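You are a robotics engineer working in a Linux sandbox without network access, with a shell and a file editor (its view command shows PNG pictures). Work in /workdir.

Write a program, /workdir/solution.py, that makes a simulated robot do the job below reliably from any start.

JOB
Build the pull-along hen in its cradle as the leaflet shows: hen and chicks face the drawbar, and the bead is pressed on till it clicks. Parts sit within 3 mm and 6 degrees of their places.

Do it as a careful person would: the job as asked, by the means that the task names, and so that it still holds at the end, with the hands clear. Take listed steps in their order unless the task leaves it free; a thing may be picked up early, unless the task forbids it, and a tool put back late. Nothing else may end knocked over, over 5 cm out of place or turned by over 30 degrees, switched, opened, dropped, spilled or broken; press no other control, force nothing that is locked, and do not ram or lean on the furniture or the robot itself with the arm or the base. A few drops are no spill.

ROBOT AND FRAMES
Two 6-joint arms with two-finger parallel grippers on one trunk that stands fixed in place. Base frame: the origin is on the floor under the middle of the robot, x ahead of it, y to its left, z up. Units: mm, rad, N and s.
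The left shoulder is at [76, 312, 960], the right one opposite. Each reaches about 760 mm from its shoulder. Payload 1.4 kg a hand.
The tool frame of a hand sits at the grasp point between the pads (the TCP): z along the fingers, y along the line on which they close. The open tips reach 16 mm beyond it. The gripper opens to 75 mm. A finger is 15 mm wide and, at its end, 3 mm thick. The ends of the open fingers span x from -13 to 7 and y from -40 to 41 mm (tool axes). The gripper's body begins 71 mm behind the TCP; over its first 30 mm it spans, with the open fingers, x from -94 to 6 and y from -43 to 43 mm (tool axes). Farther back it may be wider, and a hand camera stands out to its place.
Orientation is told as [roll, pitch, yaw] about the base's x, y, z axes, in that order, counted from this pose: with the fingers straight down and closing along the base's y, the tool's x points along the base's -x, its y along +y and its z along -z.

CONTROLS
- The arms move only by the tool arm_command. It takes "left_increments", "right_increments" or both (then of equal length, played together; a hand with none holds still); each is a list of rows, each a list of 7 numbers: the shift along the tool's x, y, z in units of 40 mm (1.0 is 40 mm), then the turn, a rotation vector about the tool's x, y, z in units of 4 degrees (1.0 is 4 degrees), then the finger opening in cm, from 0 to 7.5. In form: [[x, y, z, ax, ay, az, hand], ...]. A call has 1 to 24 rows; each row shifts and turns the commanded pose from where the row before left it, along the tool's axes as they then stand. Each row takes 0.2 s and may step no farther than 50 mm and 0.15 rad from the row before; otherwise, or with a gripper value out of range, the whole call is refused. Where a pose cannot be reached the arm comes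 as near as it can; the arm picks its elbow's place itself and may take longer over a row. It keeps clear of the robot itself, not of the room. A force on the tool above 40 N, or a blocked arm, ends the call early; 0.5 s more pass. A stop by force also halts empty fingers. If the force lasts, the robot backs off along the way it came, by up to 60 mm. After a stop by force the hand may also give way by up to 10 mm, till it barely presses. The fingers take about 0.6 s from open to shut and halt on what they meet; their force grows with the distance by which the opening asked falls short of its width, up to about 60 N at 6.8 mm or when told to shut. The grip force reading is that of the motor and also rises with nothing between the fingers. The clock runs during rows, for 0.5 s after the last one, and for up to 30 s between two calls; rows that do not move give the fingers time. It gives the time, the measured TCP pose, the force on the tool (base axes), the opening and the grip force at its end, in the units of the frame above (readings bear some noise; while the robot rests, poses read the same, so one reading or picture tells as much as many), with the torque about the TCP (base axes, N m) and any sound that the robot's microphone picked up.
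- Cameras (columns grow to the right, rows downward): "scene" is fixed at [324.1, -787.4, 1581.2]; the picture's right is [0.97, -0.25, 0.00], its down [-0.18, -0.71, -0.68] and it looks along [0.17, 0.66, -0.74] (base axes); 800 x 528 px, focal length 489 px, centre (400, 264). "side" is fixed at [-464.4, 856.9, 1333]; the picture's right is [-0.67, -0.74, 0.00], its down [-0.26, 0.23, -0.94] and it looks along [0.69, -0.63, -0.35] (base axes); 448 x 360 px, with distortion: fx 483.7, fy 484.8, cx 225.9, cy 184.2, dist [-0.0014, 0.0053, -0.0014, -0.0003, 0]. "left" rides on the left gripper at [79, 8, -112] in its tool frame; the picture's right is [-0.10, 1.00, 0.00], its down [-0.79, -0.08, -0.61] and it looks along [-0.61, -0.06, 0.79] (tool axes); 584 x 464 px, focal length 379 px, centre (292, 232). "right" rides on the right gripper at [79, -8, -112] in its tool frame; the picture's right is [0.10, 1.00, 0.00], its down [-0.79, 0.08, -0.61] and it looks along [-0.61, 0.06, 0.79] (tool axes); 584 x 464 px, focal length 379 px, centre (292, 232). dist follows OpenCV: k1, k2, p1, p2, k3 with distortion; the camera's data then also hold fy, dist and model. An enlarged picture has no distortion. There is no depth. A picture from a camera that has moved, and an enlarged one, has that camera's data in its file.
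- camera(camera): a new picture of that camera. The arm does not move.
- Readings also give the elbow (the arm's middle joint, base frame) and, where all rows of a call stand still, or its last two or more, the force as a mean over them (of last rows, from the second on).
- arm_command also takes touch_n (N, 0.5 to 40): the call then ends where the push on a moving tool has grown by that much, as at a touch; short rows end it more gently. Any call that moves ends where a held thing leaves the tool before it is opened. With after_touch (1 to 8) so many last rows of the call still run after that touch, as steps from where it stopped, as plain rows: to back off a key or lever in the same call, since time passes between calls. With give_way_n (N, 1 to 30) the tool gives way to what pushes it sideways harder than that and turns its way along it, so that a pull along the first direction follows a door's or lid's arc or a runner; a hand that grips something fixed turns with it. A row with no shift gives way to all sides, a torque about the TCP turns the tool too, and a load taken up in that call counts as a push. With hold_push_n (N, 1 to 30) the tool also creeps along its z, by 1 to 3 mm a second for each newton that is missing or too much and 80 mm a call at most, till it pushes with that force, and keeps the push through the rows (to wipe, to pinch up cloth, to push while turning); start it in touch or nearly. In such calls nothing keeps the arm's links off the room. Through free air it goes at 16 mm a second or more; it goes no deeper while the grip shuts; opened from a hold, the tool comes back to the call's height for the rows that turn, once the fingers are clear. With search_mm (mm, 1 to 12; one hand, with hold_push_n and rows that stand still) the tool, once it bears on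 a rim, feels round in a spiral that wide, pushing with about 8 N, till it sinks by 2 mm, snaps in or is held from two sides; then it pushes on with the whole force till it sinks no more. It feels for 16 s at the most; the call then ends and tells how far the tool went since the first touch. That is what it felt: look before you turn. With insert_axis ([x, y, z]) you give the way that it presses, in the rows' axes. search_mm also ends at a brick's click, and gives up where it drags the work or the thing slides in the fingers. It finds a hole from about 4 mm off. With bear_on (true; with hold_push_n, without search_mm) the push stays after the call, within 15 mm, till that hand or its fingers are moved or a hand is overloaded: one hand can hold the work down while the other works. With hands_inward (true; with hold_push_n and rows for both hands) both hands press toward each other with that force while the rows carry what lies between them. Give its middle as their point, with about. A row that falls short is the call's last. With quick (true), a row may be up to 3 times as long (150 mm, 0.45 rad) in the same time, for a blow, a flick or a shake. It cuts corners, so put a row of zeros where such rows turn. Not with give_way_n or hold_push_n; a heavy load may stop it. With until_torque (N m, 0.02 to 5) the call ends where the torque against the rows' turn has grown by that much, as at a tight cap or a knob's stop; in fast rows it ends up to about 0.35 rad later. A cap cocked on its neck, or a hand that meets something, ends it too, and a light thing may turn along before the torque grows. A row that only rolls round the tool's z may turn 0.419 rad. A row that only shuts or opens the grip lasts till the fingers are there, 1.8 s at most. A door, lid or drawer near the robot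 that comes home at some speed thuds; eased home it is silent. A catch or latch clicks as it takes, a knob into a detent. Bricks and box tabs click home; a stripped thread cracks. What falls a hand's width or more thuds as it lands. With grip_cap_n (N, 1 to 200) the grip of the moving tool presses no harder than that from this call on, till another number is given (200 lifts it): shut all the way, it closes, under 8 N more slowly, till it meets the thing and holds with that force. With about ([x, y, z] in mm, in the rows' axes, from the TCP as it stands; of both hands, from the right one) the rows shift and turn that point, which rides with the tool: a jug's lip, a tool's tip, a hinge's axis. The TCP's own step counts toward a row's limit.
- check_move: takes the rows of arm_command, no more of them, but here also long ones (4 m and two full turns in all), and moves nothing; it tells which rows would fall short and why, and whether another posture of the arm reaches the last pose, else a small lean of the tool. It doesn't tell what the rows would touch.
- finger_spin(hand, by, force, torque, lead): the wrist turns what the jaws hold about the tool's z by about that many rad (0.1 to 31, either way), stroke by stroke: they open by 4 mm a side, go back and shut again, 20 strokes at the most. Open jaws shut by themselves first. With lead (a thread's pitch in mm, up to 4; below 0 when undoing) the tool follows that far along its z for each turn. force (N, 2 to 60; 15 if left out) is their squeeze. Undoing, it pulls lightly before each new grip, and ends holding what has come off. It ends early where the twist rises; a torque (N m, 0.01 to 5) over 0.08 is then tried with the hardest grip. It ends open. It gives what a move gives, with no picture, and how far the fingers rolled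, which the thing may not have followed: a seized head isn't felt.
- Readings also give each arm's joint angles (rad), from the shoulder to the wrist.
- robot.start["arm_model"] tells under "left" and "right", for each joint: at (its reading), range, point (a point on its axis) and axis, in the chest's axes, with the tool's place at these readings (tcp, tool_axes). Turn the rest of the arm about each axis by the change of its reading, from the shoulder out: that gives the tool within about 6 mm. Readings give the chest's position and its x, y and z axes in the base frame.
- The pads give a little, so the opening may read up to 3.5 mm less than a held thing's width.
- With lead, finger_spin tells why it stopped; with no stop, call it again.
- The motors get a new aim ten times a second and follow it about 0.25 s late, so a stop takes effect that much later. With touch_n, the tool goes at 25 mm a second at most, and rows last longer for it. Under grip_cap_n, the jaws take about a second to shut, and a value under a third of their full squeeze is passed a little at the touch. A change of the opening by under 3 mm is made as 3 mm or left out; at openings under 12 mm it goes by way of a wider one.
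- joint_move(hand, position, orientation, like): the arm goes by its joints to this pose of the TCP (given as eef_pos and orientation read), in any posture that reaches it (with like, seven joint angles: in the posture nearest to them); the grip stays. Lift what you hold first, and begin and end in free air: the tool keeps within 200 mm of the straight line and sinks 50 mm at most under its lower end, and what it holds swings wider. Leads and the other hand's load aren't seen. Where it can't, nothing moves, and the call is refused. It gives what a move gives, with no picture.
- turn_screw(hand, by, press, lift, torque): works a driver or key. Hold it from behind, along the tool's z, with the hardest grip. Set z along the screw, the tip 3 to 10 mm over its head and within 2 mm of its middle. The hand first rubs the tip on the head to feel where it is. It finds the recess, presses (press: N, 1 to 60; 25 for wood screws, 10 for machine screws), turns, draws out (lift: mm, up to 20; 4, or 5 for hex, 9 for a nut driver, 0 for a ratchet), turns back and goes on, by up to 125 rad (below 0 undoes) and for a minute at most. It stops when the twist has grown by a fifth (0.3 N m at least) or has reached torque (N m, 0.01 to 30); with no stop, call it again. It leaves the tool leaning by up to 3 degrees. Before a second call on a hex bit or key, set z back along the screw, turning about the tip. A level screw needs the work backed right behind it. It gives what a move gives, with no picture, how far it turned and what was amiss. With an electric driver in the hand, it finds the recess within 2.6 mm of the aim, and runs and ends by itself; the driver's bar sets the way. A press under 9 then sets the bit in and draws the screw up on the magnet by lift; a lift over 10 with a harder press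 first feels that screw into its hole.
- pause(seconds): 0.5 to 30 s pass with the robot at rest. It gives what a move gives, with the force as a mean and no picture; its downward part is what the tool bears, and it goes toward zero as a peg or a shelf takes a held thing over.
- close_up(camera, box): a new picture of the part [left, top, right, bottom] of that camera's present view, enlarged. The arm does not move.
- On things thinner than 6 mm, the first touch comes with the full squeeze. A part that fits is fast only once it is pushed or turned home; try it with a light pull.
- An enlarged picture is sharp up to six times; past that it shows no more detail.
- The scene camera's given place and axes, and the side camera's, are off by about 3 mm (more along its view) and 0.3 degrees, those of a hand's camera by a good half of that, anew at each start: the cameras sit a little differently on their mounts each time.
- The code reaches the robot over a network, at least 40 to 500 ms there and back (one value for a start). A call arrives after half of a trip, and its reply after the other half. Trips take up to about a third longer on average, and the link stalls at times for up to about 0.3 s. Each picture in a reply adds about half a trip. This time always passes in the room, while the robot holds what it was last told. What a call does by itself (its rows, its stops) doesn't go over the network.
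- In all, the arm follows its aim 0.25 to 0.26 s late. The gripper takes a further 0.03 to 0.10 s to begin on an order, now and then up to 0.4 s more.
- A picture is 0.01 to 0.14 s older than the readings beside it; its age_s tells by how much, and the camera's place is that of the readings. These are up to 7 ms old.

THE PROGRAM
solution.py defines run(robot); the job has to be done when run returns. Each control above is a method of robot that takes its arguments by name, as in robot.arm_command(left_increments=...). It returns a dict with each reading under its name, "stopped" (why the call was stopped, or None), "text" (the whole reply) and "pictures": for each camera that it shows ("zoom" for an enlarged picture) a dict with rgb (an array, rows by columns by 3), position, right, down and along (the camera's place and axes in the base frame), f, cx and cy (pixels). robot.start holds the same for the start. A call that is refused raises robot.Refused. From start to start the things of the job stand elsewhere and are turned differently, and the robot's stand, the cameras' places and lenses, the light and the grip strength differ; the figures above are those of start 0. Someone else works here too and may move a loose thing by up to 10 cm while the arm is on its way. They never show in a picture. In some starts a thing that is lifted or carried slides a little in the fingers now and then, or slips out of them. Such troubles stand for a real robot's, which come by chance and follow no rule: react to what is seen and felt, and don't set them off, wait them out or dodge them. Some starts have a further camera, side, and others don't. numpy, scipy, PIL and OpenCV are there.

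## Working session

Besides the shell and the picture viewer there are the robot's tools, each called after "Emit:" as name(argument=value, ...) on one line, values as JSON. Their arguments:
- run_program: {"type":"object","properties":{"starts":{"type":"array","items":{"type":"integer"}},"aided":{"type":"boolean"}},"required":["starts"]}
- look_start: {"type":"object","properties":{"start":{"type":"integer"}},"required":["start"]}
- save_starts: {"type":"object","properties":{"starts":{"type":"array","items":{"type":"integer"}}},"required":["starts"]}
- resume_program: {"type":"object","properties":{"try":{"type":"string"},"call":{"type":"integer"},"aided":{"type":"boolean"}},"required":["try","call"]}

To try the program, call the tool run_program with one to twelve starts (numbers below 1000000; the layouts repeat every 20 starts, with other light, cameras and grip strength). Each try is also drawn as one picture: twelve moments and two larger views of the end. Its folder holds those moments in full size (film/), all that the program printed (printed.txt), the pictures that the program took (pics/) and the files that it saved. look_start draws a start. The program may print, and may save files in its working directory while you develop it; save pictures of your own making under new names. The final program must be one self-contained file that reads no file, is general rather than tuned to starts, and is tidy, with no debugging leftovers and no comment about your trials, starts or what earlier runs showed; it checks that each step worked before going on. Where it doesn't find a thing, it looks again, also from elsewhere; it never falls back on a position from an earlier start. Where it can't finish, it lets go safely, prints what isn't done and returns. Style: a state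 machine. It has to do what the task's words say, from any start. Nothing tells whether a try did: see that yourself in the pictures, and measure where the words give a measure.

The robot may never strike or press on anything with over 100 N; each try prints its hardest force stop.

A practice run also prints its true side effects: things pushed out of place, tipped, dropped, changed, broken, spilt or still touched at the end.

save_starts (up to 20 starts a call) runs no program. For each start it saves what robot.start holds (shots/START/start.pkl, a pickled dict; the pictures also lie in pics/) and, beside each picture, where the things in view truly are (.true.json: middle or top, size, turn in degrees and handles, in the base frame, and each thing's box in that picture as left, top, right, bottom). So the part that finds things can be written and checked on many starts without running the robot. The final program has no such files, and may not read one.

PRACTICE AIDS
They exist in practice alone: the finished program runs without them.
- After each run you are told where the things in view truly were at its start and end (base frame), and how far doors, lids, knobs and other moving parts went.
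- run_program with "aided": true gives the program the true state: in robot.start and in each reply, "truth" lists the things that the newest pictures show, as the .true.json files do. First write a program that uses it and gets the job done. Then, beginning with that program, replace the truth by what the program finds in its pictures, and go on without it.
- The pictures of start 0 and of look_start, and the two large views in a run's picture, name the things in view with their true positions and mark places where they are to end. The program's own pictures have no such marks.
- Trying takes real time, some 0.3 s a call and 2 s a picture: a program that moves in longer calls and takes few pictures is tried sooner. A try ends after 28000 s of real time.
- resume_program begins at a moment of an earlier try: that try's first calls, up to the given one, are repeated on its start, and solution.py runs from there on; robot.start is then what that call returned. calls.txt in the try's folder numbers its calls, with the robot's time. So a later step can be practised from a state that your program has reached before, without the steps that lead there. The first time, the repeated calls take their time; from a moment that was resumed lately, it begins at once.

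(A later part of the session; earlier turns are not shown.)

```bash
cd /workdir && cat src/m_job.py
```

```text
# ---------------------------------------------------------------- fitting a part

GRIP_FORCE, PAD_GIVE = 45.0, 1.7
ENTRY, HOME, GENTLE = 4.6, 1.6, 3.0
ON_GRIP = np.array([1.3, 0.7, 1.3])
IN_HAND, SEATED = spread([0.6, 0.3, 0.6], [0.6, 1.5, 0.6]), spread(0.4, 1.0)
ASIDES = 0.9 * np.array([(0, 0), (0, 0), (1, 0), (-1, 0), (0, 1), (0, -1)])
FORCES = (1.5, 3, 5, 8, 12, 17, 22, 27, 32)
SIDEWAYS_FORCE, SLIDING_FORCE = 12.0, 5.0


class Fitting:
    """The part in a hand on its way into a seat. Its progress is told in mm short of home."""

    def __init__(self, cell, part, move):
        self.cell, self.part, self.arm, self.seat = cell, part, move.arm, move.seat
        likeness = nearest_likeness(part.kind, move.pose)
        part.put(self.arm, part.local @ inv(likeness), IN_HAND)
        final, out = move.pose @ inv(likeness), self.seat.local_out
        self.stop, self.lean = final[:3, 3] @ out, final[:3, :3]
        self.hover = self.seat.depth + HOVER
        self.front = out * (part.shape.points @ out).min()
        self.planned_hold, self.force = part.local, 0.0
        self.tries, self.guesses, self.lead = 0, 0, np.zeros(2)
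        self.across = np.eye(3)[self.seat.local_out == 0]
        self.observed, self.backed, self.rest = False, not self.seat.hold, cell.chassis.local
        self.arm.heard = ""

    def aim(self, short):
        """The tool's pose with the part so far short of home."""
        aside = (ASIDES[self.guesses] + self.lead) @ self.across
        return self.seat.pose @ frame(short * self.seat.local_out + aside, self.lean) @ inv(self.part.local)

    @property
    def tip(self):
        """The end of the part that goes in first, in the tool's frame."""
        return place(self.part.local, self.front)

    @property
    def mouth(self):
        return place(self.seat.pose, self.front + self.seat.depth * self.seat.local_out)

    @property
    def short(self):
        return self.seat.misfit(self.part.pose)[0]

    @property
    def slid(self):
        mm, degrees = apart(inv(self.planned_hold), inv(self.part.local))
        return mm > 3 or degrees > 7

    @property
    def arrived(self):
        if self.part.kind == "bead":
            return "snap" in self.arm.heard or "click" in self.arm.heard
        return self.short < self.stop + (1.5 if self.stop or self.seat is not self.seat.whole else 0.7)

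    def watch(self):
        """Looks at the part and its seat; also with the fixed cameras after a miss, or while a hand's cannot."""
        names, blind = [self.arm.side, self.arm.other.side], not self.cell.cameras[self.arm.side].covers(self.mouth)
        if self.tries or blind or not self.observed or self.arm.other.pressing:
            names += onlookers(self.cell, self.mouth, [self.part])
        self.part.loosen(IN_HAND / 2)
        if blind:
            self.cell.look(names[:1], [self.part])
        marks = [thing for thing in self.cell.riding_on(self.seat.host) if thing.kind in FEATHERS and self.part.kind in FEATHERS]
        if self.cell.look(names, [*stack(self.seat.host), *marks, self.part], self.mouth)[-1] is False:
            raise Missing(self.part)

    def settle(self, short, within):
        """Brings the part so far short of home, and within so many mm of its line."""
        self.arm.settle(self.aim(short), within + 2 * np.abs(self.seat.local_out), self.tip, self.seat.pose[:3, :3])

    def advance(self, step, force):
        """Pushes the part on, and tells how far it went."""
        before, self.force = self.short, force
        self.arm.press(self.aim(max(before - step, self.stop - 0.8)), -force * self.seat.out, self.tip, pace=2.5)
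        self.seat.host.jostle()
        return before - self.short

    def note_miss(self):
        """Aims against the way the part went astray or, if the pictures show none, a little to one side."""
        astray = self.across @ place(inv(self.seat.pose), self.part.pose[:3, 3]) - ASIDES[self.guesses]
        self.tries += 1
        if np.linalg.norm(astray) > 1:
            self.lead = np.clip(self.lead - 0.4 * astray, -1, 1)
        else:
            self.guesses += 1

    def ease(self):
        """Lets a chassis that has been tipped sink back, so that it does not fling the part off when that is let go."""
        chassis = self.cell.chassis
        for _ in range(3):
            if apart(self.rest, chassis.local)[1] > 1:
                self.arm.go(chassis.parent.pose @ self.rest @ inv(chassis.pose) @ self.arm.pose, pace=2.5, pressing=True)
                chassis.loosen(chassis.wander)
                self.cell.look([*self.cell.arms], stack(self.seat.host), self.mouth)


# ---------------------------------------------------------------- the job

MOST_SETBACKS, MOST_GRASPS = 8, 9


class State(Enum):
    SURVEY = auto()
    CHOOSE = auto()
    REACH = auto()
    GRASP = auto()
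    DRAG = auto()
    SLIDE = auto()
    ROUTE = auto()
    APPROACH = auto()
    LINE_UP = auto()
    ENTER = auto()
    PUSH = auto()
    RELEASE = auto()
    CHECK = auto()
    TAMP = auto()
    SQUEEZE = auto()
    INSPECT = auto()
    RECOVER = auto()
    SEARCH = auto()
    PUT_DOWN = auto()
    FINISH = auto()
    DONE = auto()


class Verdict(Enum):
    GOOD = auto()
    AMISS = auto()
    GONE = auto()


PRESSED_BY = {"pin": State.TAMP, "wing": State.SQUEEZE}
LOCKED_BY = {"wheel": "pin", "bar": "bead"}


class Job:
    """The state machine: each state is a method of the same name, which gives the next state."""

    def __init__(self, robot):
        self.cell = Cell(robot)
        self.seats = unpack(self.cell)
        self.setbacks, self.grasps, self.inspections = Counter(), Counter(), 0
        self.doubted, self.dragged = set(), set()
        self.seat = self.part = self.move = self.fitting = self.attempt = None
        self.suspect = self.vouched = None

    def run(self, state=State.SURVEY):
        while state is not State.DONE:
            try:
                state = getattr(self, state.name.lower())()
            except (Setback, self.cell.robot.Refused) as trouble:
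                print(f"{state.name}: {trouble}")
                self.setbacks[self.seat] += 1
                self.suspect = getattr(trouble, "thing", self.suspect)
                if self.attempt:
                    self.attempt[0].mishaps += [self.attempt[1]] * (4 if isinstance(trouble, Impasse) else 1)
                state = State.RECOVER if self.setbacks[self.seat] < MOST_SETBACKS + 4 else State.DONE
        left = [seat.name for seat in self.seats if not seat.done]
        print("Not done: " + ", ".join(left) if left else "The hen is built.")

    @property
    def held(self):
        return next((thing for thing in self.cell.things if thing.holder), None)

    def survey(self):
        """Finds the things, and learns the errors of both arms from them."""
        cell, scene = self.cell, self.cell.cameras["scene"]
        roots = [thing for thing in cell.things if thing.parent is None]
        for shot in itertools.chain([(scene, scene.view(cell.robot.start["pictures"]["scene"]))], overviews(cell)):
            if shot[0].parent:
                known = [thing for thing in (*roots, cell.chassis) if thing.known]
                known.sort(key=lambda thing: (thing.kind not in FIXTURES, apart(thing.pose, shot[0].pose)[0]))
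                for node in [shot[0].parent] + known:
                    cell.measure([shot], node)
            for thing in roots:
                if not thing.found and (thing.kind in FIXTURES or shot[0].parent):
                    find(cell, shot, thing, *next(grounds(cell, thing)))
        return State.CHOOSE

    def best_move(self, parts):
        """The part that is easiest to bring to the seat, and what to do with it first."""
        relays = [seat.perch for seat in self.seats
                  if seat.kind == self.seat.kind and seat.kind in PERCHES and not (seat.part or seat.perch.part)]
        for least in (0.4, -1.0, -2.5):
            best, chosen = Move(), None
            for part in parts:
                move = Routes(self.cell, part, least).first_move(self.seat, relays, best.cost)
                if move.cost < best.cost:
                    best, chosen = move, part
            if chosen:
                return chosen, best
        return None, None

    def choose(self):
        """Takes up the leaflet's next seat."""
        seat = next((seat for seat in self.seats if not seat.done), None)
        if seat is not self.seat:
            for arm in self.cell.arms.values():
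                arm.mishaps.clear()
        self.seat, self.fitting, self.attempt = seat, None, None
        if self.setbacks[seat] >= MOST_SETBACKS:
            return State.FINISH
        if seat is None:
            return State.INSPECT
        if seat in self.doubted:
            self.doubted.remove(seat)
            self.part = seat.part
            return State.CHECK
        if seat.part and (seat.kind == "pin" or seat.kind == "wing" and self.setbacks[seat] % 4 < 3):
            self.part = seat.part
            return PRESSED_BY[seat.kind]
        spare = [thing for thing in self.cell.things
                 if thing.kind == seat.kind and not (thing.seat and thing.seat in self.seats)]
        begun = [thing for thing in spare if not thing.seat or thing.seat.whole in self.seats]
        parts = [seat.part] if seat.part else begun or spare
        lost = [thing for thing in lineage(seat.host) + lineage(parts[0]) if not thing.found]
        if lost:
            self.suspect = lost[0]
            return State.SEARCH
        tray, fallen = parts[0].parent, parts[0].fallen and not parts[0].seat
        self.cell.depth = max(LEAFLET_FRONT, fallen * (place(parts[0].pose, parts[0].shape.points)[:, 0].max() + 12))
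        self.part, self.move = self.best_move([part for part in parts if part.known])
        if self.part is None and fallen:
            self.part = parts[0]
            return State.SLIDE
        if self.part is None and tray and tray.kind in TRAY_LAYOUT and tray not in self.dragged:
            self.part, self.move = dragging_move(self.cell, parts[0])
        if self.part is None:
            raise Setback(f"there is no way to bring the {seat.name}")
        return State.REACH

    def grasp_pose(self, back=0.0):
        return self.part.pose @ self.move.grip @ frame(-back * Z)

    def sight(self):
        """Looks at the part that is about to be taken. One that a search has just vouched for may show badly."""
        arm, nodes = self.move.arm, stack(self.part)
        seen = self.cell.look([arm.side] + [arm.other.side] * bool(self.part.holder), nodes)
        if seen[-1] is False and nodes[seen.index(False)] is not self.vouched:
            raise Missing(nodes[seen.index(False)])

    def reach(self):
        """Brings the open hand before the part, wherever that is."""
        cell, part, arm = self.cell, self.part, self.move.arm
        if part.holder:
            travel(cell, part.holder, self.move.meeting)
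        self.attempt = arm, self.grasp_pose()
        set_opening(cell, arm, self.move.width + TAKING_PLAY)
        travel(cell, arm, self.grasp_pose(BACK_OFF), short=45)
        expected = part.pose
        self.sight()
        if apart(expected, part.pose)[0] > 12 and not part.holder:
            return State.CHOOSE
        travel(cell, arm, self.grasp_pose(BACK_OFF))
        if part.seat and part.seat.hold and not hold_down(cell, arm.other, -part.seat.hold, [self.grasp_pose(), arm.pose]):
            raise Impasse("there is no room to hold the chassis down")
        return State.GRASP

    def grasp(self):
        """Closes on the part, frees it from its place or the other hand, and sees how it is held."""
        cell, part, arm = self.cell, self.part, self.move.arm
        giver, part.handled = part.holder, True
        self.grasps[self.seat] += 1
        self.setbacks[self.seat] += self.grasps[self.seat] > MOST_GRASPS
        for _ in range(3):
            arm.settle(self.grasp_pose(BACK_OFF - 8), (3, 2, 4))
            self.sight()
            if apart(arm.pose, self.grasp_pose(BACK_OFF - 8))[0] < 7:
                break
        arm.escape = -BACK_OFF * self.grasp_pose()[:3, 2]
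        arm.go(self.grasp_pose(12), pace=6)
        arm.go(self.grasp_pose(3), pace=5)
        arm.settle(self.grasp_pose(), ON_GRIP)
        arm.shut(GRIP_FORCE)
        self.vouched = None
        if self.misheld:
            raise Setback(f"the {part.kind} is not held as planned")
        if self.move.drag is not None:
            return State.DRAG
        arm.escape = None if giver else way_out(part.seat, part.pose)
        seat, pose, taken = part.seat, part.pose, arm.pose
        part.jostle()
        part.unseat()
        part.put(arm, inv(self.move.grip), spread(1, 3))
        if seat is self.seat and not seat.hold and seat.entered(pose) and self.setbacks[seat] % 3:
            likeness = nearest_likeness(part.kind, inv(seat.pose) @ pose)
            self.fitting = Fitting(cell, part, Move(arm=arm, seat=seat, pose=likeness))
            self.fitting.watch()
            self.fitting.advance(0.0, FORCES[0])
            return State.PUSH
        if giver:
            giver.escape = -BACK_OFF * giver.pose[:3, 2]
            giver.spread_to(giver.gap + PAD_GIVE + LEAVING_PLAY)
        arm.get_clear()
        arm.other.get_clear()
        if seat and arm.gap > 3 and self.misheld and not self.stays(seat.host):
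            arm.go(taken, pace=4, pressing=True)
            arm.escape = -BACK_OFF * taken[:3, 2]
            seat.receive(part, SHIFTED)
            raise Setback(f"the {part.kind} has jammed in its place")
        if cell.look([arm.side] + [arm.other.side] * bool(giver), [part]) == [False]:
            raise Missing(part)
        return State.ROUTE

    @property
    def misheld(self):
        return abs(self.move.arm.gap + PAD_GIVE - self.move.width) > 2.5

    def stays(self, host):
        """Whether the pictures show a host where it was."""
        before = host.pose
        return self.cell.look([self.move.arm.side], [host]) != [False] and apart(before, host.pose)[0] < 4

    def drag(self):
        """Moves a tray a little by the part in the fingers."""
        arm, tray = self.move.arm, self.part.parent
        self.dragged.add(tray)
        start = arm.pose
        for share in np.linspace(0.1, 1, 10):
            arm.go(between(start, self.move.drag @ start, share), pace=5)
        arm.pressing = True
        arm.relax()
        done = arm.pose @ inv(start)
        at = self.part.pose[:3, 3]
        tray.put(None, frame(place(done, at) * [1, 1, 0], turn(Z, yaw_of(done))) @ frame(at * [-1, -1, 0]) @ tray.pose, on_table(4, 2))
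        arm.spread_to(arm.gap + PAD_GIVE + TAKING_PLAY)
        arm.escape = -BACK_OFF * arm.pose[:3, 2]
        arm.get_clear()
        self.sight()
        return State.CHOOSE

    def slide(self):
        """Draws a fallen part that cannot be gripped along under the fingertips."""
        cell, part = self.cell, self.part
        self.setbacks[self.seat] += 1
< truncated lines 341-345 >
...p = frame(self.grasp_pose()[:3, 3], pose[:3, :3]), fingertip(pose)
        arm.settle(shifted(pose, 4 * Z), (1.5, 1.5, 2), tip, np.eye(3))
        for share in np.linspace(0, 1, 6):
            arm.press(shifted(pose, share * shift), -SLIDING_FORCE * Z, tip)
        part.put(None, towed(part, place(pose, tip), shift)[-1] @ part.pose, STILL)
        arm.get_clear()
        self.suspect = part
        return State.SEARCH

    def route(self):
        """Chooses the next move by how the part lies in the hand."""
        self.held.holder.other.get_clear()
        self.part, self.move = self.best_move([self.held])
        if self.part is None or self.setbacks[self.seat] >= MOST_SETBACKS:
            self.setbacks[self.seat] += 1
            return State.PUT_DOWN
        return State.APPROACH if self.move.grip is None else State.REACH

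    def approach(self):
        """Brings the part before its seat, with the other hand's camera watching."""
        cell, arm = self.cell, self.move.arm
        fitting = self.fitting = Fitting(cell, self.part, self.move)
        self.attempt = arm, fitting.aim(fitting.stop)
        travel(cell, arm, fitting.aim(fitting.hover), short=20)
        own = unit(cell.cameras[arm.side].pose[:3, 3] - fitting.mouth)
        fitting.observed = post_observer(cell, arm.other, fitting.mouth, [self.part, fitting.seat.host],
                                         [own, fitting.seat.out + 0.5 * own],
                                         work=[fitting.aim(fitting.hover), fitting.aim(fitting.stop)])
        fitting.watch()
        if fitting.slid:
            return State.ROUTE
        travel(cell, arm, fitting.aim(fitting.hover))
        return State.LINE_UP

    def line_up(self):
        """Corrects the hand until the pictures agree that the part is before the seat."""
        fitting = self.fitting
        arm, seat = fitting.arm, fitting.seat
        for _ in range(3):
            aim = fitting.aim(fitting.hover)
            fitting.settle(fitting.hover, 1.5)
            fitting.watch()
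            if fitting.slid:
                return State.ROUTE
            if strides(aim, fitting.aim(fitting.hover)) < 2.5:
                break
        if not fitting.backed and hold_down(self.cell, arm.other, seat.hold, [arm.pose, fitting.aim(fitting.stop)]):
            fitting.backed = True
            fitting.watch()
        return State.ENTER

    def enter(self):
        """Puts the part in by the first few mm, or draws it back to try a little to one side.

        A seat that leans away at the first touch is followed once.
        """
        fitting = self.fitting
        arm, seat = fitting.arm, fitting.seat
        arm.escape, start = (ENTRY + HOVER) * seat.out, seat.depth + 2.5
        arm.go(fitting.aim(start), pace=4)
        for _ in range(2):
            fitting.settle(start, 0.65)
            mouth = fitting.mouth
            fitting.advance(fitting.short - seat.depth + ENTRY, 2.0 * abs(seat.hold))
            fitting.watch()
            if seat.entered(self.part.pose):
                return State.PUSH
            if (mouth - fitting.mouth) @ seat.out < 2 or fitting.slid:
                break
            start = fitting.short
        fitting.note_miss()
        arm.get_clear()
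        self.part.loosen(SLID / 4)
        if fitting.tries == 3:
            self.cell.recalibrate()
        if fitting.tries == len(ASIDES):
            raise Setback(f"the {seat.kind} does not go in")
        return State.LINE_UP

    def push(self):
        """Pushes no harder than it takes to bring the part home."""
        fitting = self.fitting
        most = GENTLE if not fitting.backed else FORCES[-1] if fitting.seat.local_out[2] else SIDEWAYS_FORCE
        for force in (force for force in FORCES if force <= most):
            while not fitting.arrived and fitting.advance(4.0, force) > 1.2:
                pass
            if fitting.arrived:
                fitting.watch()
                if fitting.arrived or fitting.slid:
                    break
        return State.RELEASE

    def release(self):
        fitting, part = self.fitting, self.part
        arm, seat, short = fitting.arm, fitting.seat, max(fitting.short, 0)
        if fitting.force > GENTLE:
            arm.press(arm.pose, -GENTLE / 2 * seat.out, fitting.tip)
        fitting.ease()
        arm.spread_to(arm.gap + PAD_GIVE + LEAVING_PLAY)
        arm.escape, arm.pressing = -BACK_OFF * arm.pose[:3, 2], False
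        seat.receive(part, SEATED, short)
        part.loosen(spread(0.5 + 0.5 * short * np.abs(seat.local_out), 1.5 + 2.5 * np.abs(seat.local_out)))
        arm.get_clear()
        seat.host.jostle()
        if part.kind == "bead" and not fitting.arrived:
            raise Setback("the bead did not click")
        return State.CHECK

    def judge(self, seat, names):
        """Looks how the part in a seat sits; None if the pictures do not tell."""
        seen = self.cell.look(names, stack(seat.part), seat.middle, max(WINDOW, seat.part.shape.radius + 15))[-1]
        if not seen:
            return None if seen is None else Verdict.GONE
        short, aside, degrees = seat.misfit(seat.part.pose)
        loose = 1 if seat is seat.whole else 3
        excess, doubt = short - loose * HOME, doubt_between(seat.part, seat.host, seat.pose)
        depth_doubt, turn_doubt = (np.sqrt(seat.local_out @ doubt[k:k + 3, k:k + 3] @ seat.local_out) for k in (0, 3))
        if depth_doubt > max(0.6, abs(excess) / 1.5) or seat.kind in FEATHERS and turn_doubt > 1.5 * DEGREE:
            return None
        return Verdict.GOOD if excess < 0 and aside < 2.2 * loose and degrees < 4.5 * loose else Verdict.AMISS

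    def views_of(self, seat):
        """Cameras that may show the part in a seat, the handiest first."""
        cell = self.cell
        yield [*cell.arms]
        yield onlookers(cell, seat.middle, [seat.part])
        for arm in cell.arms.values():
            arm.get_clear()
        for arm in sorted(cell.arms.values(), key=lambda arm: np.linalg.norm(arm.chain.foot - seat.middle)):
            if post_observer(cell, arm, seat.middle, [seat.part], [seat.out]):
                yield [arm.side]

    def check(self):
        """Sees how the part sits now that it has been let go; a bad finding takes a second opinion."""
        seat, fitting, self.fitting = self.part.seat, self.fitting, None
        if fitting and seat is self.seat and seat.kind in PRESSED_BY and seat.misfit(self.part.pose)[0] > HOME:
            return PRESSED_BY[seat.kind]
        verdicts = []
        for names in self.views_of(seat):
            verdicts += filter(None, [self.judge(seat, names)])
            if Verdict.GOOD in verdicts or verdicts.count(Verdict.AMISS) > 1:
                break
        for arm in self.cell.arms.values():
            arm.get_clear()
        if Verdict.GOOD in verdicts or not verdicts:
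            seat.done = seat is seat.whole
            return State.CHOOSE
        if self.locked(seat):
            self.setbacks[seat] = MOST_SETBACKS
        elif Verdict.AMISS not in verdicts:
            raise Missing(self.part)
        raise Setback(f"the {seat.name} does not sit well")

    def locked(self, seat):
        """Whether later parts keep this one from being taken up again."""
        later = [other for other in self.seats[self.seats.index(seat.whole) + 1:] if other.part]
        return any(other.host is seat.part or LOCKED_BY.get(seat.kind) == other.kind
                   and np.linalg.norm(other.middle - seat.middle) < 40 for other in later)

    def tamp(self):
        """Presses a pin home with shut fingertips."""
        cell, pin, seat = self.cell, self.part, self.seat

        def head():
            return place(pin.pose, PIN_LENGTH * Z)

        plans = []
        for arm in (arm for arm in cell.arms.values() if arm.escape is None):
            other = arm.other
            pose, cost = bearing_pose(cell, arm, [head()], [other.pose if other.pressing else other.pose_at(PARKED)])
            if pose is not None and (other.pressing or holding_pose(cell, other, seat.hold, [pose]) is not None):
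                plans.append((cost, arm, pose))
        if not plans:
            raise Setback("there is no room to press the pin home")
        _, arm, pose = min(plans, key=lambda plan: plan[0])
        self.attempt = arm, pose
        come_to_bear(cell, arm, pose)
        if not arm.other.pressing and not hold_down(cell, arm.other, seat.hold, [pose]):
            raise Impasse("there is no room to hold the chassis down")
        cell.look([arm.side], stack(seat.host))
        pin.loosen(SEATED)
        cell.look([arm.side], [pin], head(), 25)
        tip, axes = fingertip(pose), pose[:3, :3]
        for slack in np.linspace(1.8, 3.0, 6):
            pose = frame(head() - axes @ tip, axes)
            arm.settle(shifted(pose, 2.5 * Z), (0.8, 0.8, 1.5), tip, np.eye(3))
            arm.press(pose, -GENTLE * Z, tip)
            cell.look([arm.side], [pin], head(), 25)
            if np.linalg.norm((place(arm.pose, tip) - head())[:2]) < slack:
                break
        short = max(seat.misfit(pin.pose)[0], 0)
        sunk = bear_down(arm, frame(head() - axes @ tip, axes), short)
        seat.receive(pin, SEATED, max(short - sunk, 0))
        pin.loosen(spread([0, 0, 3], 0))
        arm.get_clear()
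        seat.host.jostle()
        return State.CHECK

    def squeeze(self):
        """Presses the wings home between the fingers, across the hen."""
        cell, seat = self.cell, self.seat
        hen = seat.host
        wings = [other for other in self.seats if other.kind == "wing" and other.part]
        flanks = np.array([flank(hen, wings, side) for side in (1, -1)])
        (high, low), now = flanks.T[0] * [1, -1], flanks.T[1] * [1, -1]
        middle = (high + low + now.sum()) / 4
        grips = squeezing_grips(middle, high - low)
        obstacles = cell.obstacles([wing.part for wing in wings] + [hen])
        opening = 2 * np.abs(now - middle).max() + TAKING_PLAY
        plans = [(*best_grip(grips, [Stop(arm, grips, hen.pose[None], 0, 0 * Z, opening - high + low, obstacles, 0.4)])[:2], arm)
                 for arm in cell.arms.values()]
        cost, grip, arm = min(plans, key=lambda plan: plan[0])
        if np.isinf(cost):
            raise Setback("there is no way to press the wings on")
        for each in cell.arms.values():
            each.get_clear()
        self.part, self.move = hen, Move(cost, arm, grips.frames[grip])
        self.attempt = arm, self.grasp_pose()
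        set_opening(cell, arm, opening)
        travel(cell, arm, self.grasp_pose(BACK_OFF + 10))
        self.sight()
        arm.escape = -(BACK_OFF + 10) * arm.pose[:3, 2]
        arm.go(self.grasp_pose(5), pace=6)
        arm.settle(self.grasp_pose(), ON_GRIP)
        arm.shut(GRIP_FORCE)
        arm.spread_to(arm.gap + PAD_GIVE + TAKING_PLAY)
        for wing in wings:
            wing.receive(wing.part, SEATED)
            wing.part.loosen(spread([2, 0, 0], 0))
        arm.get_clear()
        hen.jostle()
        self.part = seat.part
        return State.CHECK

    def inspect(self):
        """Looks over the finished toy; whatever is amiss is taken up again."""
        self.inspections += 1
        if self.inspections > 2:
            return State.FINISH
        cell = self.cell
        for side, y in (("left", 90), ("right", -90)):
            post_observer(cell, cell.arms[side], place(cell.chassis.pose, (0, y, 40)), [cell.chassis], [Z], (280, 400))
        for seat in self.seats:
            seat.part.loosen(SEATED / 2 + spread(0, 2.0 * np.abs(seat.local_out)))
            nearest = "left" if seat.middle[1] > cell.chassis.pose[1, 3] else "right"
            verdict = (self.judge(seat, [nearest]) or self.judge(seat, [cell.arms[nearest].other.side])
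                       or self.judge(seat, onlookers(cell, seat.middle, [seat.part])))
            if verdict in (Verdict.AMISS, Verdict.GONE):
                seat.done = False
                self.doubted.add(seat)
        return State.CHOOSE if self.doubted else State.FINISH

    def recover(self):
        """Gets both hands clear after a setback, and finds out what they still hold."""
        cell, part, fitting = self.cell, self.held, self.fitting
        if part and part.holder.gap < 3:
            self.suspect = part
            part.put(None, part.pose, STILL)
            part.found, part = False, None
        if part and fitting and fitting.arm.escape is not None and fitting.short < fitting.seat.depth - 3:
            self.suspect = None
            return State.RELEASE
        for arm in sorted(cell.arms.values(), key=lambda arm: arm.pressing):
            if arm.opening == 0 and arm.gap > 3 and not (part and part.holder is arm):
                arm.spread_to(arm.gap + PAD_GIVE + TAKING_PLAY)
            arm.get_clear()
        self.fitting = None
        if self.setbacks[self.seat] >= MOST_SETBACKS:
            return State.PUT_DOWN if part else State.FINISH
        if part and self.suspect is part and self.setbacks[self.seat] % 3 == 0:
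            return State.PUT_DOWN
        if part:
            self.suspect = None
            return State.ROUTE
        return State.SEARCH if self.suspect else State.CHOOSE

    def search(self):
        cell, thing, self.suspect = self.cell, self.suspect, None
        near = thing.pose[:3, 3] if np.any(thing.base[:2, 3]) or thing.parent else None
        if near is not None:
            near[2] = min(near[2], CHASSIS_TOP)
        if thing.seat:
            thing.seat.done = False
        thing.unseat()
        if thing is cell.chassis:
            thing = thing.parent
        seats = {thing.origin, self.seat, self.seat and self.seat.kind in PERCHES and self.seat.perch}
        seats = [seat for seat in seats if seat and seat.kind == thing.kind and not seat.part and seat.host.known]
        thing.found, thing.fallen, before = False, thing.handled, thing.pose
        if not search_for(cell, thing, near, seats):
            self.setbacks[self.seat] += 3
            raise Setback(f"the {thing.kind} is nowhere to be seen")
        self.vouched = thing if apart(before, thing.pose)[0] < 3 else None
        return State.CHOOSE

    def put_down(self):
        """Lays the held part on the table, to take it anew or to leave it there."""
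        part = self.held
        arm = part.holder
        pose = laying_pose(self.cell, part)
        travel(self.cell, arm, shifted(pose, 25 * Z))
        arm.go(pose, pace=5)
        arm.spread_to(arm.gap + PAD_GIVE + TAKING_PLAY)
        part.put(None, part.pose, STILL)
        part.origin, self.suspect, arm.escape = None, part, 50 * Z
        arm.get_clear()
        return State.SEARCH if self.setbacks[self.seat] < MOST_SETBACKS else State.FINISH

    def finish(self):
        for arm in self.cell.arms.values():
            park(self.cell, arm)
        return State.DONE


def run(robot):
    Job(robot).run()
```

```bash
cd /workdir && cat dev/lib.py dev/base.py dev/drop.py dev/fulldrop.py dev/devhooks.py; sed -n 338,348p src/m_job.py
```

```text
"offline: loads the dev program's code (without experiment) and gives access to a run's shots"
import sys,os;sys.path.insert(0,'/workdir/dev')
from util import *
import mk
exec(mk.text())
def shots(run):
    "list of dicts: n, cam, view (View with estimated pose), bodies [(owner, shape name, pose)], arms"
    S=pickle.load(open(f'/workdir/runs/{run}/shots.pkl','rb'));F=[c['file'] for c in calls(run) if c['file']];out={}
    for s in S:
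        s['file']=F[s['n']-1];out[s['n']]=s
    return out
def view_of(s): return View(load(s['file']),s['pose'],(1,1,1) if s['balance'] is None else s['balance'])
def bodies_of(s): return [(SHAPES[n],T) for o,n,T in s['bodies'] if n]
def traced(name):
    f=getattr(Job,name)
    def g(self):
        t=time.process_time();DEV['tag']=self.cell.robot.tag=name+' '+(self.seat.name if self.seat else '')
        if name=='choose' and DEV.get('ck',1) and hasattr(self.cell.robot,'log'): checkpoint(self,next((s.name for s in self.seats if not s.done),'end'))
        print(f'== {name} [{self.seat.name if self.seat else ""}] call {DEV.get("base",0)+len(self.cell.robot.log)-1} pic {DEV["n"]} cpu {t:.0f}');r=f(self)
        if name in('choose','route') and r in(State.REACH,State.APPROACH):
            m=self.move;print('   ->',self.seat.name,m.arm.side,f'cost {m.cost:.1f}',('put '+m.seat.name+('' if m.seat is m.seat.whole else ' PERCH')+' '+str(six(offset(np.eye(4),m.pose)))) if m.grip is None else f'grip w {m.width:.1f} dir {(self.part.pose@m.grip)[:3,2]}'+(' MEET' if m.meeting is not None else ''))
        if name=='grasp': print('   in hand',six(offset(self.move.grip,inv(self.part.local))),'gap',round(self.move.arm.gap,1),'width',round(self.move.width,1))
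        if name=='survey': print('   found',[(t.kind,t.pose[:3,3].round(1).tolist(),round(yaw_of(t.pose),1)) if t.found else t.kind+' MISSING' for t in self.cell.things if t.parent is None])
        if DEV.get('until') and name=='choose' and self.seat and self.seat.name==DEV['until']: return State.DONE
        if DEV.get('stop') and name=='recover' and sum(self.setbacks.values())>=DEV['stop']: return State.DONE
        return r
    setattr(Job,name,g)
for s in State:
    if hasattr(Job,s.name.lower()): traced(s.name.lower())
def err6(seat,pose):
    rel=inv(seat.pose)@pose;return six(offset(np.eye(4),rel@inv(nearest_likeness(seat.kind,rel))))
def chassis6(cell): return six(cell.belief.x[cell.chassis.index])
_watch=Fitting.watch
def watch(self):
    try: _watch(self)
    finally: print('   watch',err6(self.seat,self.part.pose),'hold',six(offset(self.planned_hold,self.part.local)),'ch',chassis6(self.cell)[[0,1,4]])
Fitting.watch=watch
_adv=Fitting.advance
def adv(self,step,force):
    r=_adv(self,step,force);a=self.arm;print(f'   advance F {force} ->',err6(self.seat,self.part.pose),'read',np.array(a.robot.log[-1][2][a.side+'_ft_force']));return r
Fitting.advance=adv
_judge=Job.judge
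def judge(self,seat,sides):
    r=_judge(self,seat,sides);print('   judge',seat.name,*sides,r and r.name,err6(seat,seat.part.pose));return r
Job.judge=judge
_settle=Arm.settle
def settle(self,*a,**k):
    n=len(self.robot.log);_settle(self,*a,**k);print(f'    # settle {self.side} {len(self.robot.log)-n} calls miss',self.miss(a[0],*a[2:3]))
Arm.settle=settle
_vp=viewpoint
def viewpoint(*a):
    r=_vp(*a);print(f'    # viewpoint {a[1].side} {r[1]:.2f}');return r
_press=Arm.press
def press(self,T,force,point=(0,0,0),**k):
    _press(self,T,force,point,**k)
    if self.gap<3: print('   bear',self.side,round(np.linalg.norm(force),1),'miss',self.miss(T,point),'z',round(place(self.pose,point)[2],1),'dir',T[:3,2])
Arm.press=press
# practice only: the program lets go of parts in mid-air, to exercise its own recovery
DEV['stop']=0;DEV['dropped']=set();DEV['skipped']=[]
_send2=Arm._send
def send2(self,rows,**kw):
    job=DEV.get('job');part=job and job.held
    if part and part.holder is self and DEV['tag'].split()[0] in('approach','reach') and len(rows)>=6 and job.seat not in DEV['dropped']:
        rng=DEV['rng'];DEV['dropped'].add(job.seat)
        if rng.random()<DEV['odds'].get(part.kind,DEV['odds']['*']):
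            k=int(rng.integers(1,len(rows)-2));R=[[*(s/ROW_UNITS),0] for s in rows[:k+2]];R[-1][6]=R[-2][6]=min(self.gap+12,75)/10
            R+=[[0]*6+[R[-1][6]]]
            r=self.robot.arm_command(**{self.side+'_increments':R[:24]});r=self.robot.arm_command(**{self.side+'_increments':[[0]*6+[7.5]]*3})
            r=self.robot.arm_command(**{self.side+'_increments':[[0]*7]},grip_cap_n=200)
            self.note(r);self.aim,self.pressing=self.read,False
            print('TRUE DROP',job.seat.name,'from',self.pose[:3,3].round(),'gap',self.gap)
            raise Setback('let go in practice')
    _send2(self,rows,**kw)
Arm._send=send2
_finish=Job.finish
def finish(self):
    seat=self.seat
    if seat is None or seat.done: return _finish(self)
    print('TRUE FAILED',seat.name);DEV['skipped'].append(seat.name)
    for s in self.seats:
        if s is seat or s.host.kind==seat.kind or (seat.kind,s.kind)==('bar','bead'): s.done=True
    for t in [t for t in self.cell.things if t.kind==seat.kind and t.fallen and not t.seat and not t.holder and t.kind in('wheel','pin','wing','chick')]: self.cell.things.remove(t)
    return State.CHOOSE if not self.held else State.DONE
Job.finish=finish
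_inspect=Job.inspect
Job.inspect=lambda self:State.FINISH if DEV['skipped'] else _inspect(self)
_search=Job.search
def search(self):
    t=self.suspect;r=_search(self);print('TRUE FOUND',t.kind,place(t.pose,t.shape.middle).round(),'up',t.pose[2,:3],t.seat and t.seat.name);return r
Job.search=search
def dropping(job,robot,odds):
    DEV.update(job=job,rng=np.random.default_rng(int(abs(robot.start['pictures']['scene']['position'][0])*10) if 'scene' in robot.start['pictures'] else 0),odds=odds)
def body(robot):
    job=Job(robot);dropping(job,robot,{'*':1,'wheel':.35,'pin':.35,'chick':.5,'wing':.6});job.run()
run=devrun(body)

import sys,pickle,time,os
np.set_printoptions(precision=2,suppress=True,linewidth=220)
def overlay(view,bodies,s=1,which=None,gamma=.75):
    D=Drawing(view,bodies);im=cv2.resize((255*(np.clip(view.rgb,0,255)/255)**gamma).astype(np.uint8),None,fx=s,fy=s,interpolation=cv2.INTER_CUBIC)
    for i in(which if which is not None else range(len(bodies))):
        e=D.edges(i,4,3000)
        for p,o in zip(e['pixel'],e['outline']): cv2.circle(im,tuple(np.round(((p+.5)*s-.5)*16).astype(int)),9,(255,0,255) if o else (0,255,255),-1,cv2.LINE_AA,4)
    return im
def six(v): return np.r_[v[:3],np.degrees(v[3:])]
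DEV=dict(n=0,shots=[],save=True,tag='')
def nameof(n): return getattr(n,'kind',None) or getattr(n,'side',None) or getattr(n,'name','?')
_snap=Cell.snap
def _flush(cell):
    for (cam,view),n,tag,st in DEV.pop('last',[]):
        view.pose=cam.pose if st==[a.read.tobytes() for a in cell.arms.values()] else view.pose
        owners,bodies=cell.bodies(cam)
        DEV['shots'].append(dict(n=n,cam=cam.name,pose=view.pose,balance=cam.balance,tag=tag,bodies=[(nameof(o),next((k for k,v in SHAPES.items() if v is s),None),T) for o,(s,T) in zip(owners,bodies)],
            arms={h:dict(pose=a.pose,read=a.read,gap=a.gap) for h,a in cell.arms.items()}))
def snap(self,name,*zoom):
    shot=_snap(self,name,*zoom);DEV['n']+=1;DEV['cell']=self;shot[1].n=DEV['n']
    DEV.setdefault('last',[]).append((shot,DEV['n'],DEV['tag'],[a.read.tobytes() for a in self.arms.values()]));return shot
Cell.snap=snap
_send=Arm._send
def send(self,rows,**kw):
    if 'cell' in DEV: _flush(DEV['cell'])
    _send(self,rows,**kw)
    tx=self.robot.log[-1][2]['text']
    for l in tx.split('\n'):
        if any(w in l.lower() for w in('sound','click','thud','heard','short','reach')): print('    SAID',l[:200])
Arm._send=send
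_fit=Cell.fit
def fit(self,shot,node,*a,**k):
    t=time.process_time();f=_fit(self,shot,node,*a,**k)
    if f.expected>=15: print(f"    #{getattr(shot[1],'n',0)} {shot[0].name} {nameof(node)} exp {f.expected} cnt {f.count} sup {f.support:.2f} sure {f.sureness:.2f} det {f.detail:.2f} d",six(offset(f.start,f.pose)),'sd',six(np.sqrt(np.diag(np.linalg.inv(f.information+f.prior))))[:3],'wide' if a else '')
    return f
Cell.fit=fit
def devrun(body):
    def run(robot):
        out=sys.stdout;sys.stdout=open('log.txt','w',buffering=1);robot=Recorder(robot)
        try: body(robot)
        except BaseException:
            import traceback;traceback.print_exc(file=sys.stdout);print(traceback.format_exc()[-600:],file=out)
        finally:
            if 'cell' in DEV: _flush(DEV['cell'])
            robot.save();pickle.dump(DEV['shots'],open('shots.pkl','wb'));sys.stdout=out
    return run
def truth_frames(robot):
    d={}
    tr=robot.start['truth'];tr=tr['things'] if isinstance(tr,dict) else tr
    for x in tr: d.setdefault(x['name'],[]).append(x)
    return d
def populate(cell,G):
    flat=on_table
    cell.chassis=cell.add('chassis',cell.add('cradle',None,frame([550.2,-100.1,796.7]),flat(.5,.2)),np.eye(4),spread([.7,.7,.05],[.02,.02,.15]))
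    cell.trays={n:cell.add(n,None,np.array(g),flat(.7,.4)) for n,g in zip(TRAY_LAYOUT,G)};cell.parts={}
    for n,tray in cell.trays.items():
        for kind,at,depth in TRAY_LAYOUT[n]:
            s=Seat('tray',kind,tray,at,Z,depth);s.part=cell.add(kind,tray,s.local,spread(.5,1.5));s.part.seat=s;cell.parts.setdefault(kind,[]).append(s.part)
    cell.parts['bar']=[cell.add('bar',None,np.array(G[2]),flat(1,1))]
    cell.parts['bead']=[cell.add('bead',None,frame([*G[3],740]),flat(6,.01))]
def ori(pitch=0,yaw=0,lean=0):
    return turn(Z,yaw)@turn(Y,-pitch)@turn(X,lean)@HAND_DOWN
def jgo(a,goal,**kw):
    q1,room=a.solve(goal)
    if room<0: print('   OUT OF REACH',room)
    n=int(np.ceil(max(np.abs(q1-a.q).max()/.1,1)))
    a.drive([a.chain.tool(a.q+(q1-a.q)*k/n) for k in range(1,n+1)],pace=40)
class _CP(pickle.Pickler):
    def persistent_id(self,o):
        if isinstance(o,Recorder): return 'robot'
        if isinstance(o,Shape): return 'shape:'+next(k for k,v in SHAPES.items() if v is o)
        if isinstance(o,type) and globals().get(o.__name__) is o: return 'class:'+o.__name__
        if isinstance(o,View): return 'view:'+repr((o.f,o.centre.tolist(),o.width,o.height))
def checkpoint(job,name):
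    robot=job.cell.robot;n=DEV.get('base',0)+len(robot.log)-1
    os.makedirs('ck',exist_ok=True);_CP(open(f'ck/{n}.pkl','wb')).dump(job);print('CHECKPOINT',n,name)
def restore(robot,run,n):
    class U(pickle.Unpickler):
        def persistent_load(self,p):
            if p=='robot': return robot
            k,v=p.split(':',1)
            if k=='view':
                f,c,w,h=eval(v);return View(dict(rgb=np.zeros((h,w,3)),f=f,cx=c[0]+.5,cy=c[1]+.5),np.eye(4))
            return SHAPES[v] if k=='shape' else globals()[v]
    job=U(open(f'/workdir/runs/{run}/ck/{n}.pkl','rb')).load();DEV['base']=n
    for a in job.cell.arms.values():
        if 'left_eef_pos' in robot.start: a.note(robot.start)
    hen=next(t for t in job.cell.things if t.kind=='hen')
    for old,new in zip(job.seats,leaflet(job.cell.chassis,hen)):
        if not old.part: old.local,old.depth,old.shorts=new.local,new.depth,new.shorts;old.__dict__.pop('perch',None) if not ('perch' in old.__dict__ and old.perch.part) else 0
    return job
        """Draws a fallen part that cannot be gripped along under the fingertips."""
        cell, part = self.cell, self.part
        self.setbacks[self.seat] += 1
        arm, pose, shift = best_slide(cell, part)
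        self.move, self.attempt = Move(arm=arm, grip=inv(part.pose) @ pose), (arm, pose)
        come_to_bear(cell, arm, pose)
        self.sight()
        pose, tip = frame(self.grasp_pose()[:3, 3], pose[:3, :3]), fingertip(pose)
        arm.settle(shifted(pose, 4 * Z), (1.5, 1.5, 2), tip, np.eye(3))
        for share in np.linspace(0, 1, 6):
            arm.press(shifted(pose, share * shift), -SLIDING_FORCE * Z, tip)
```

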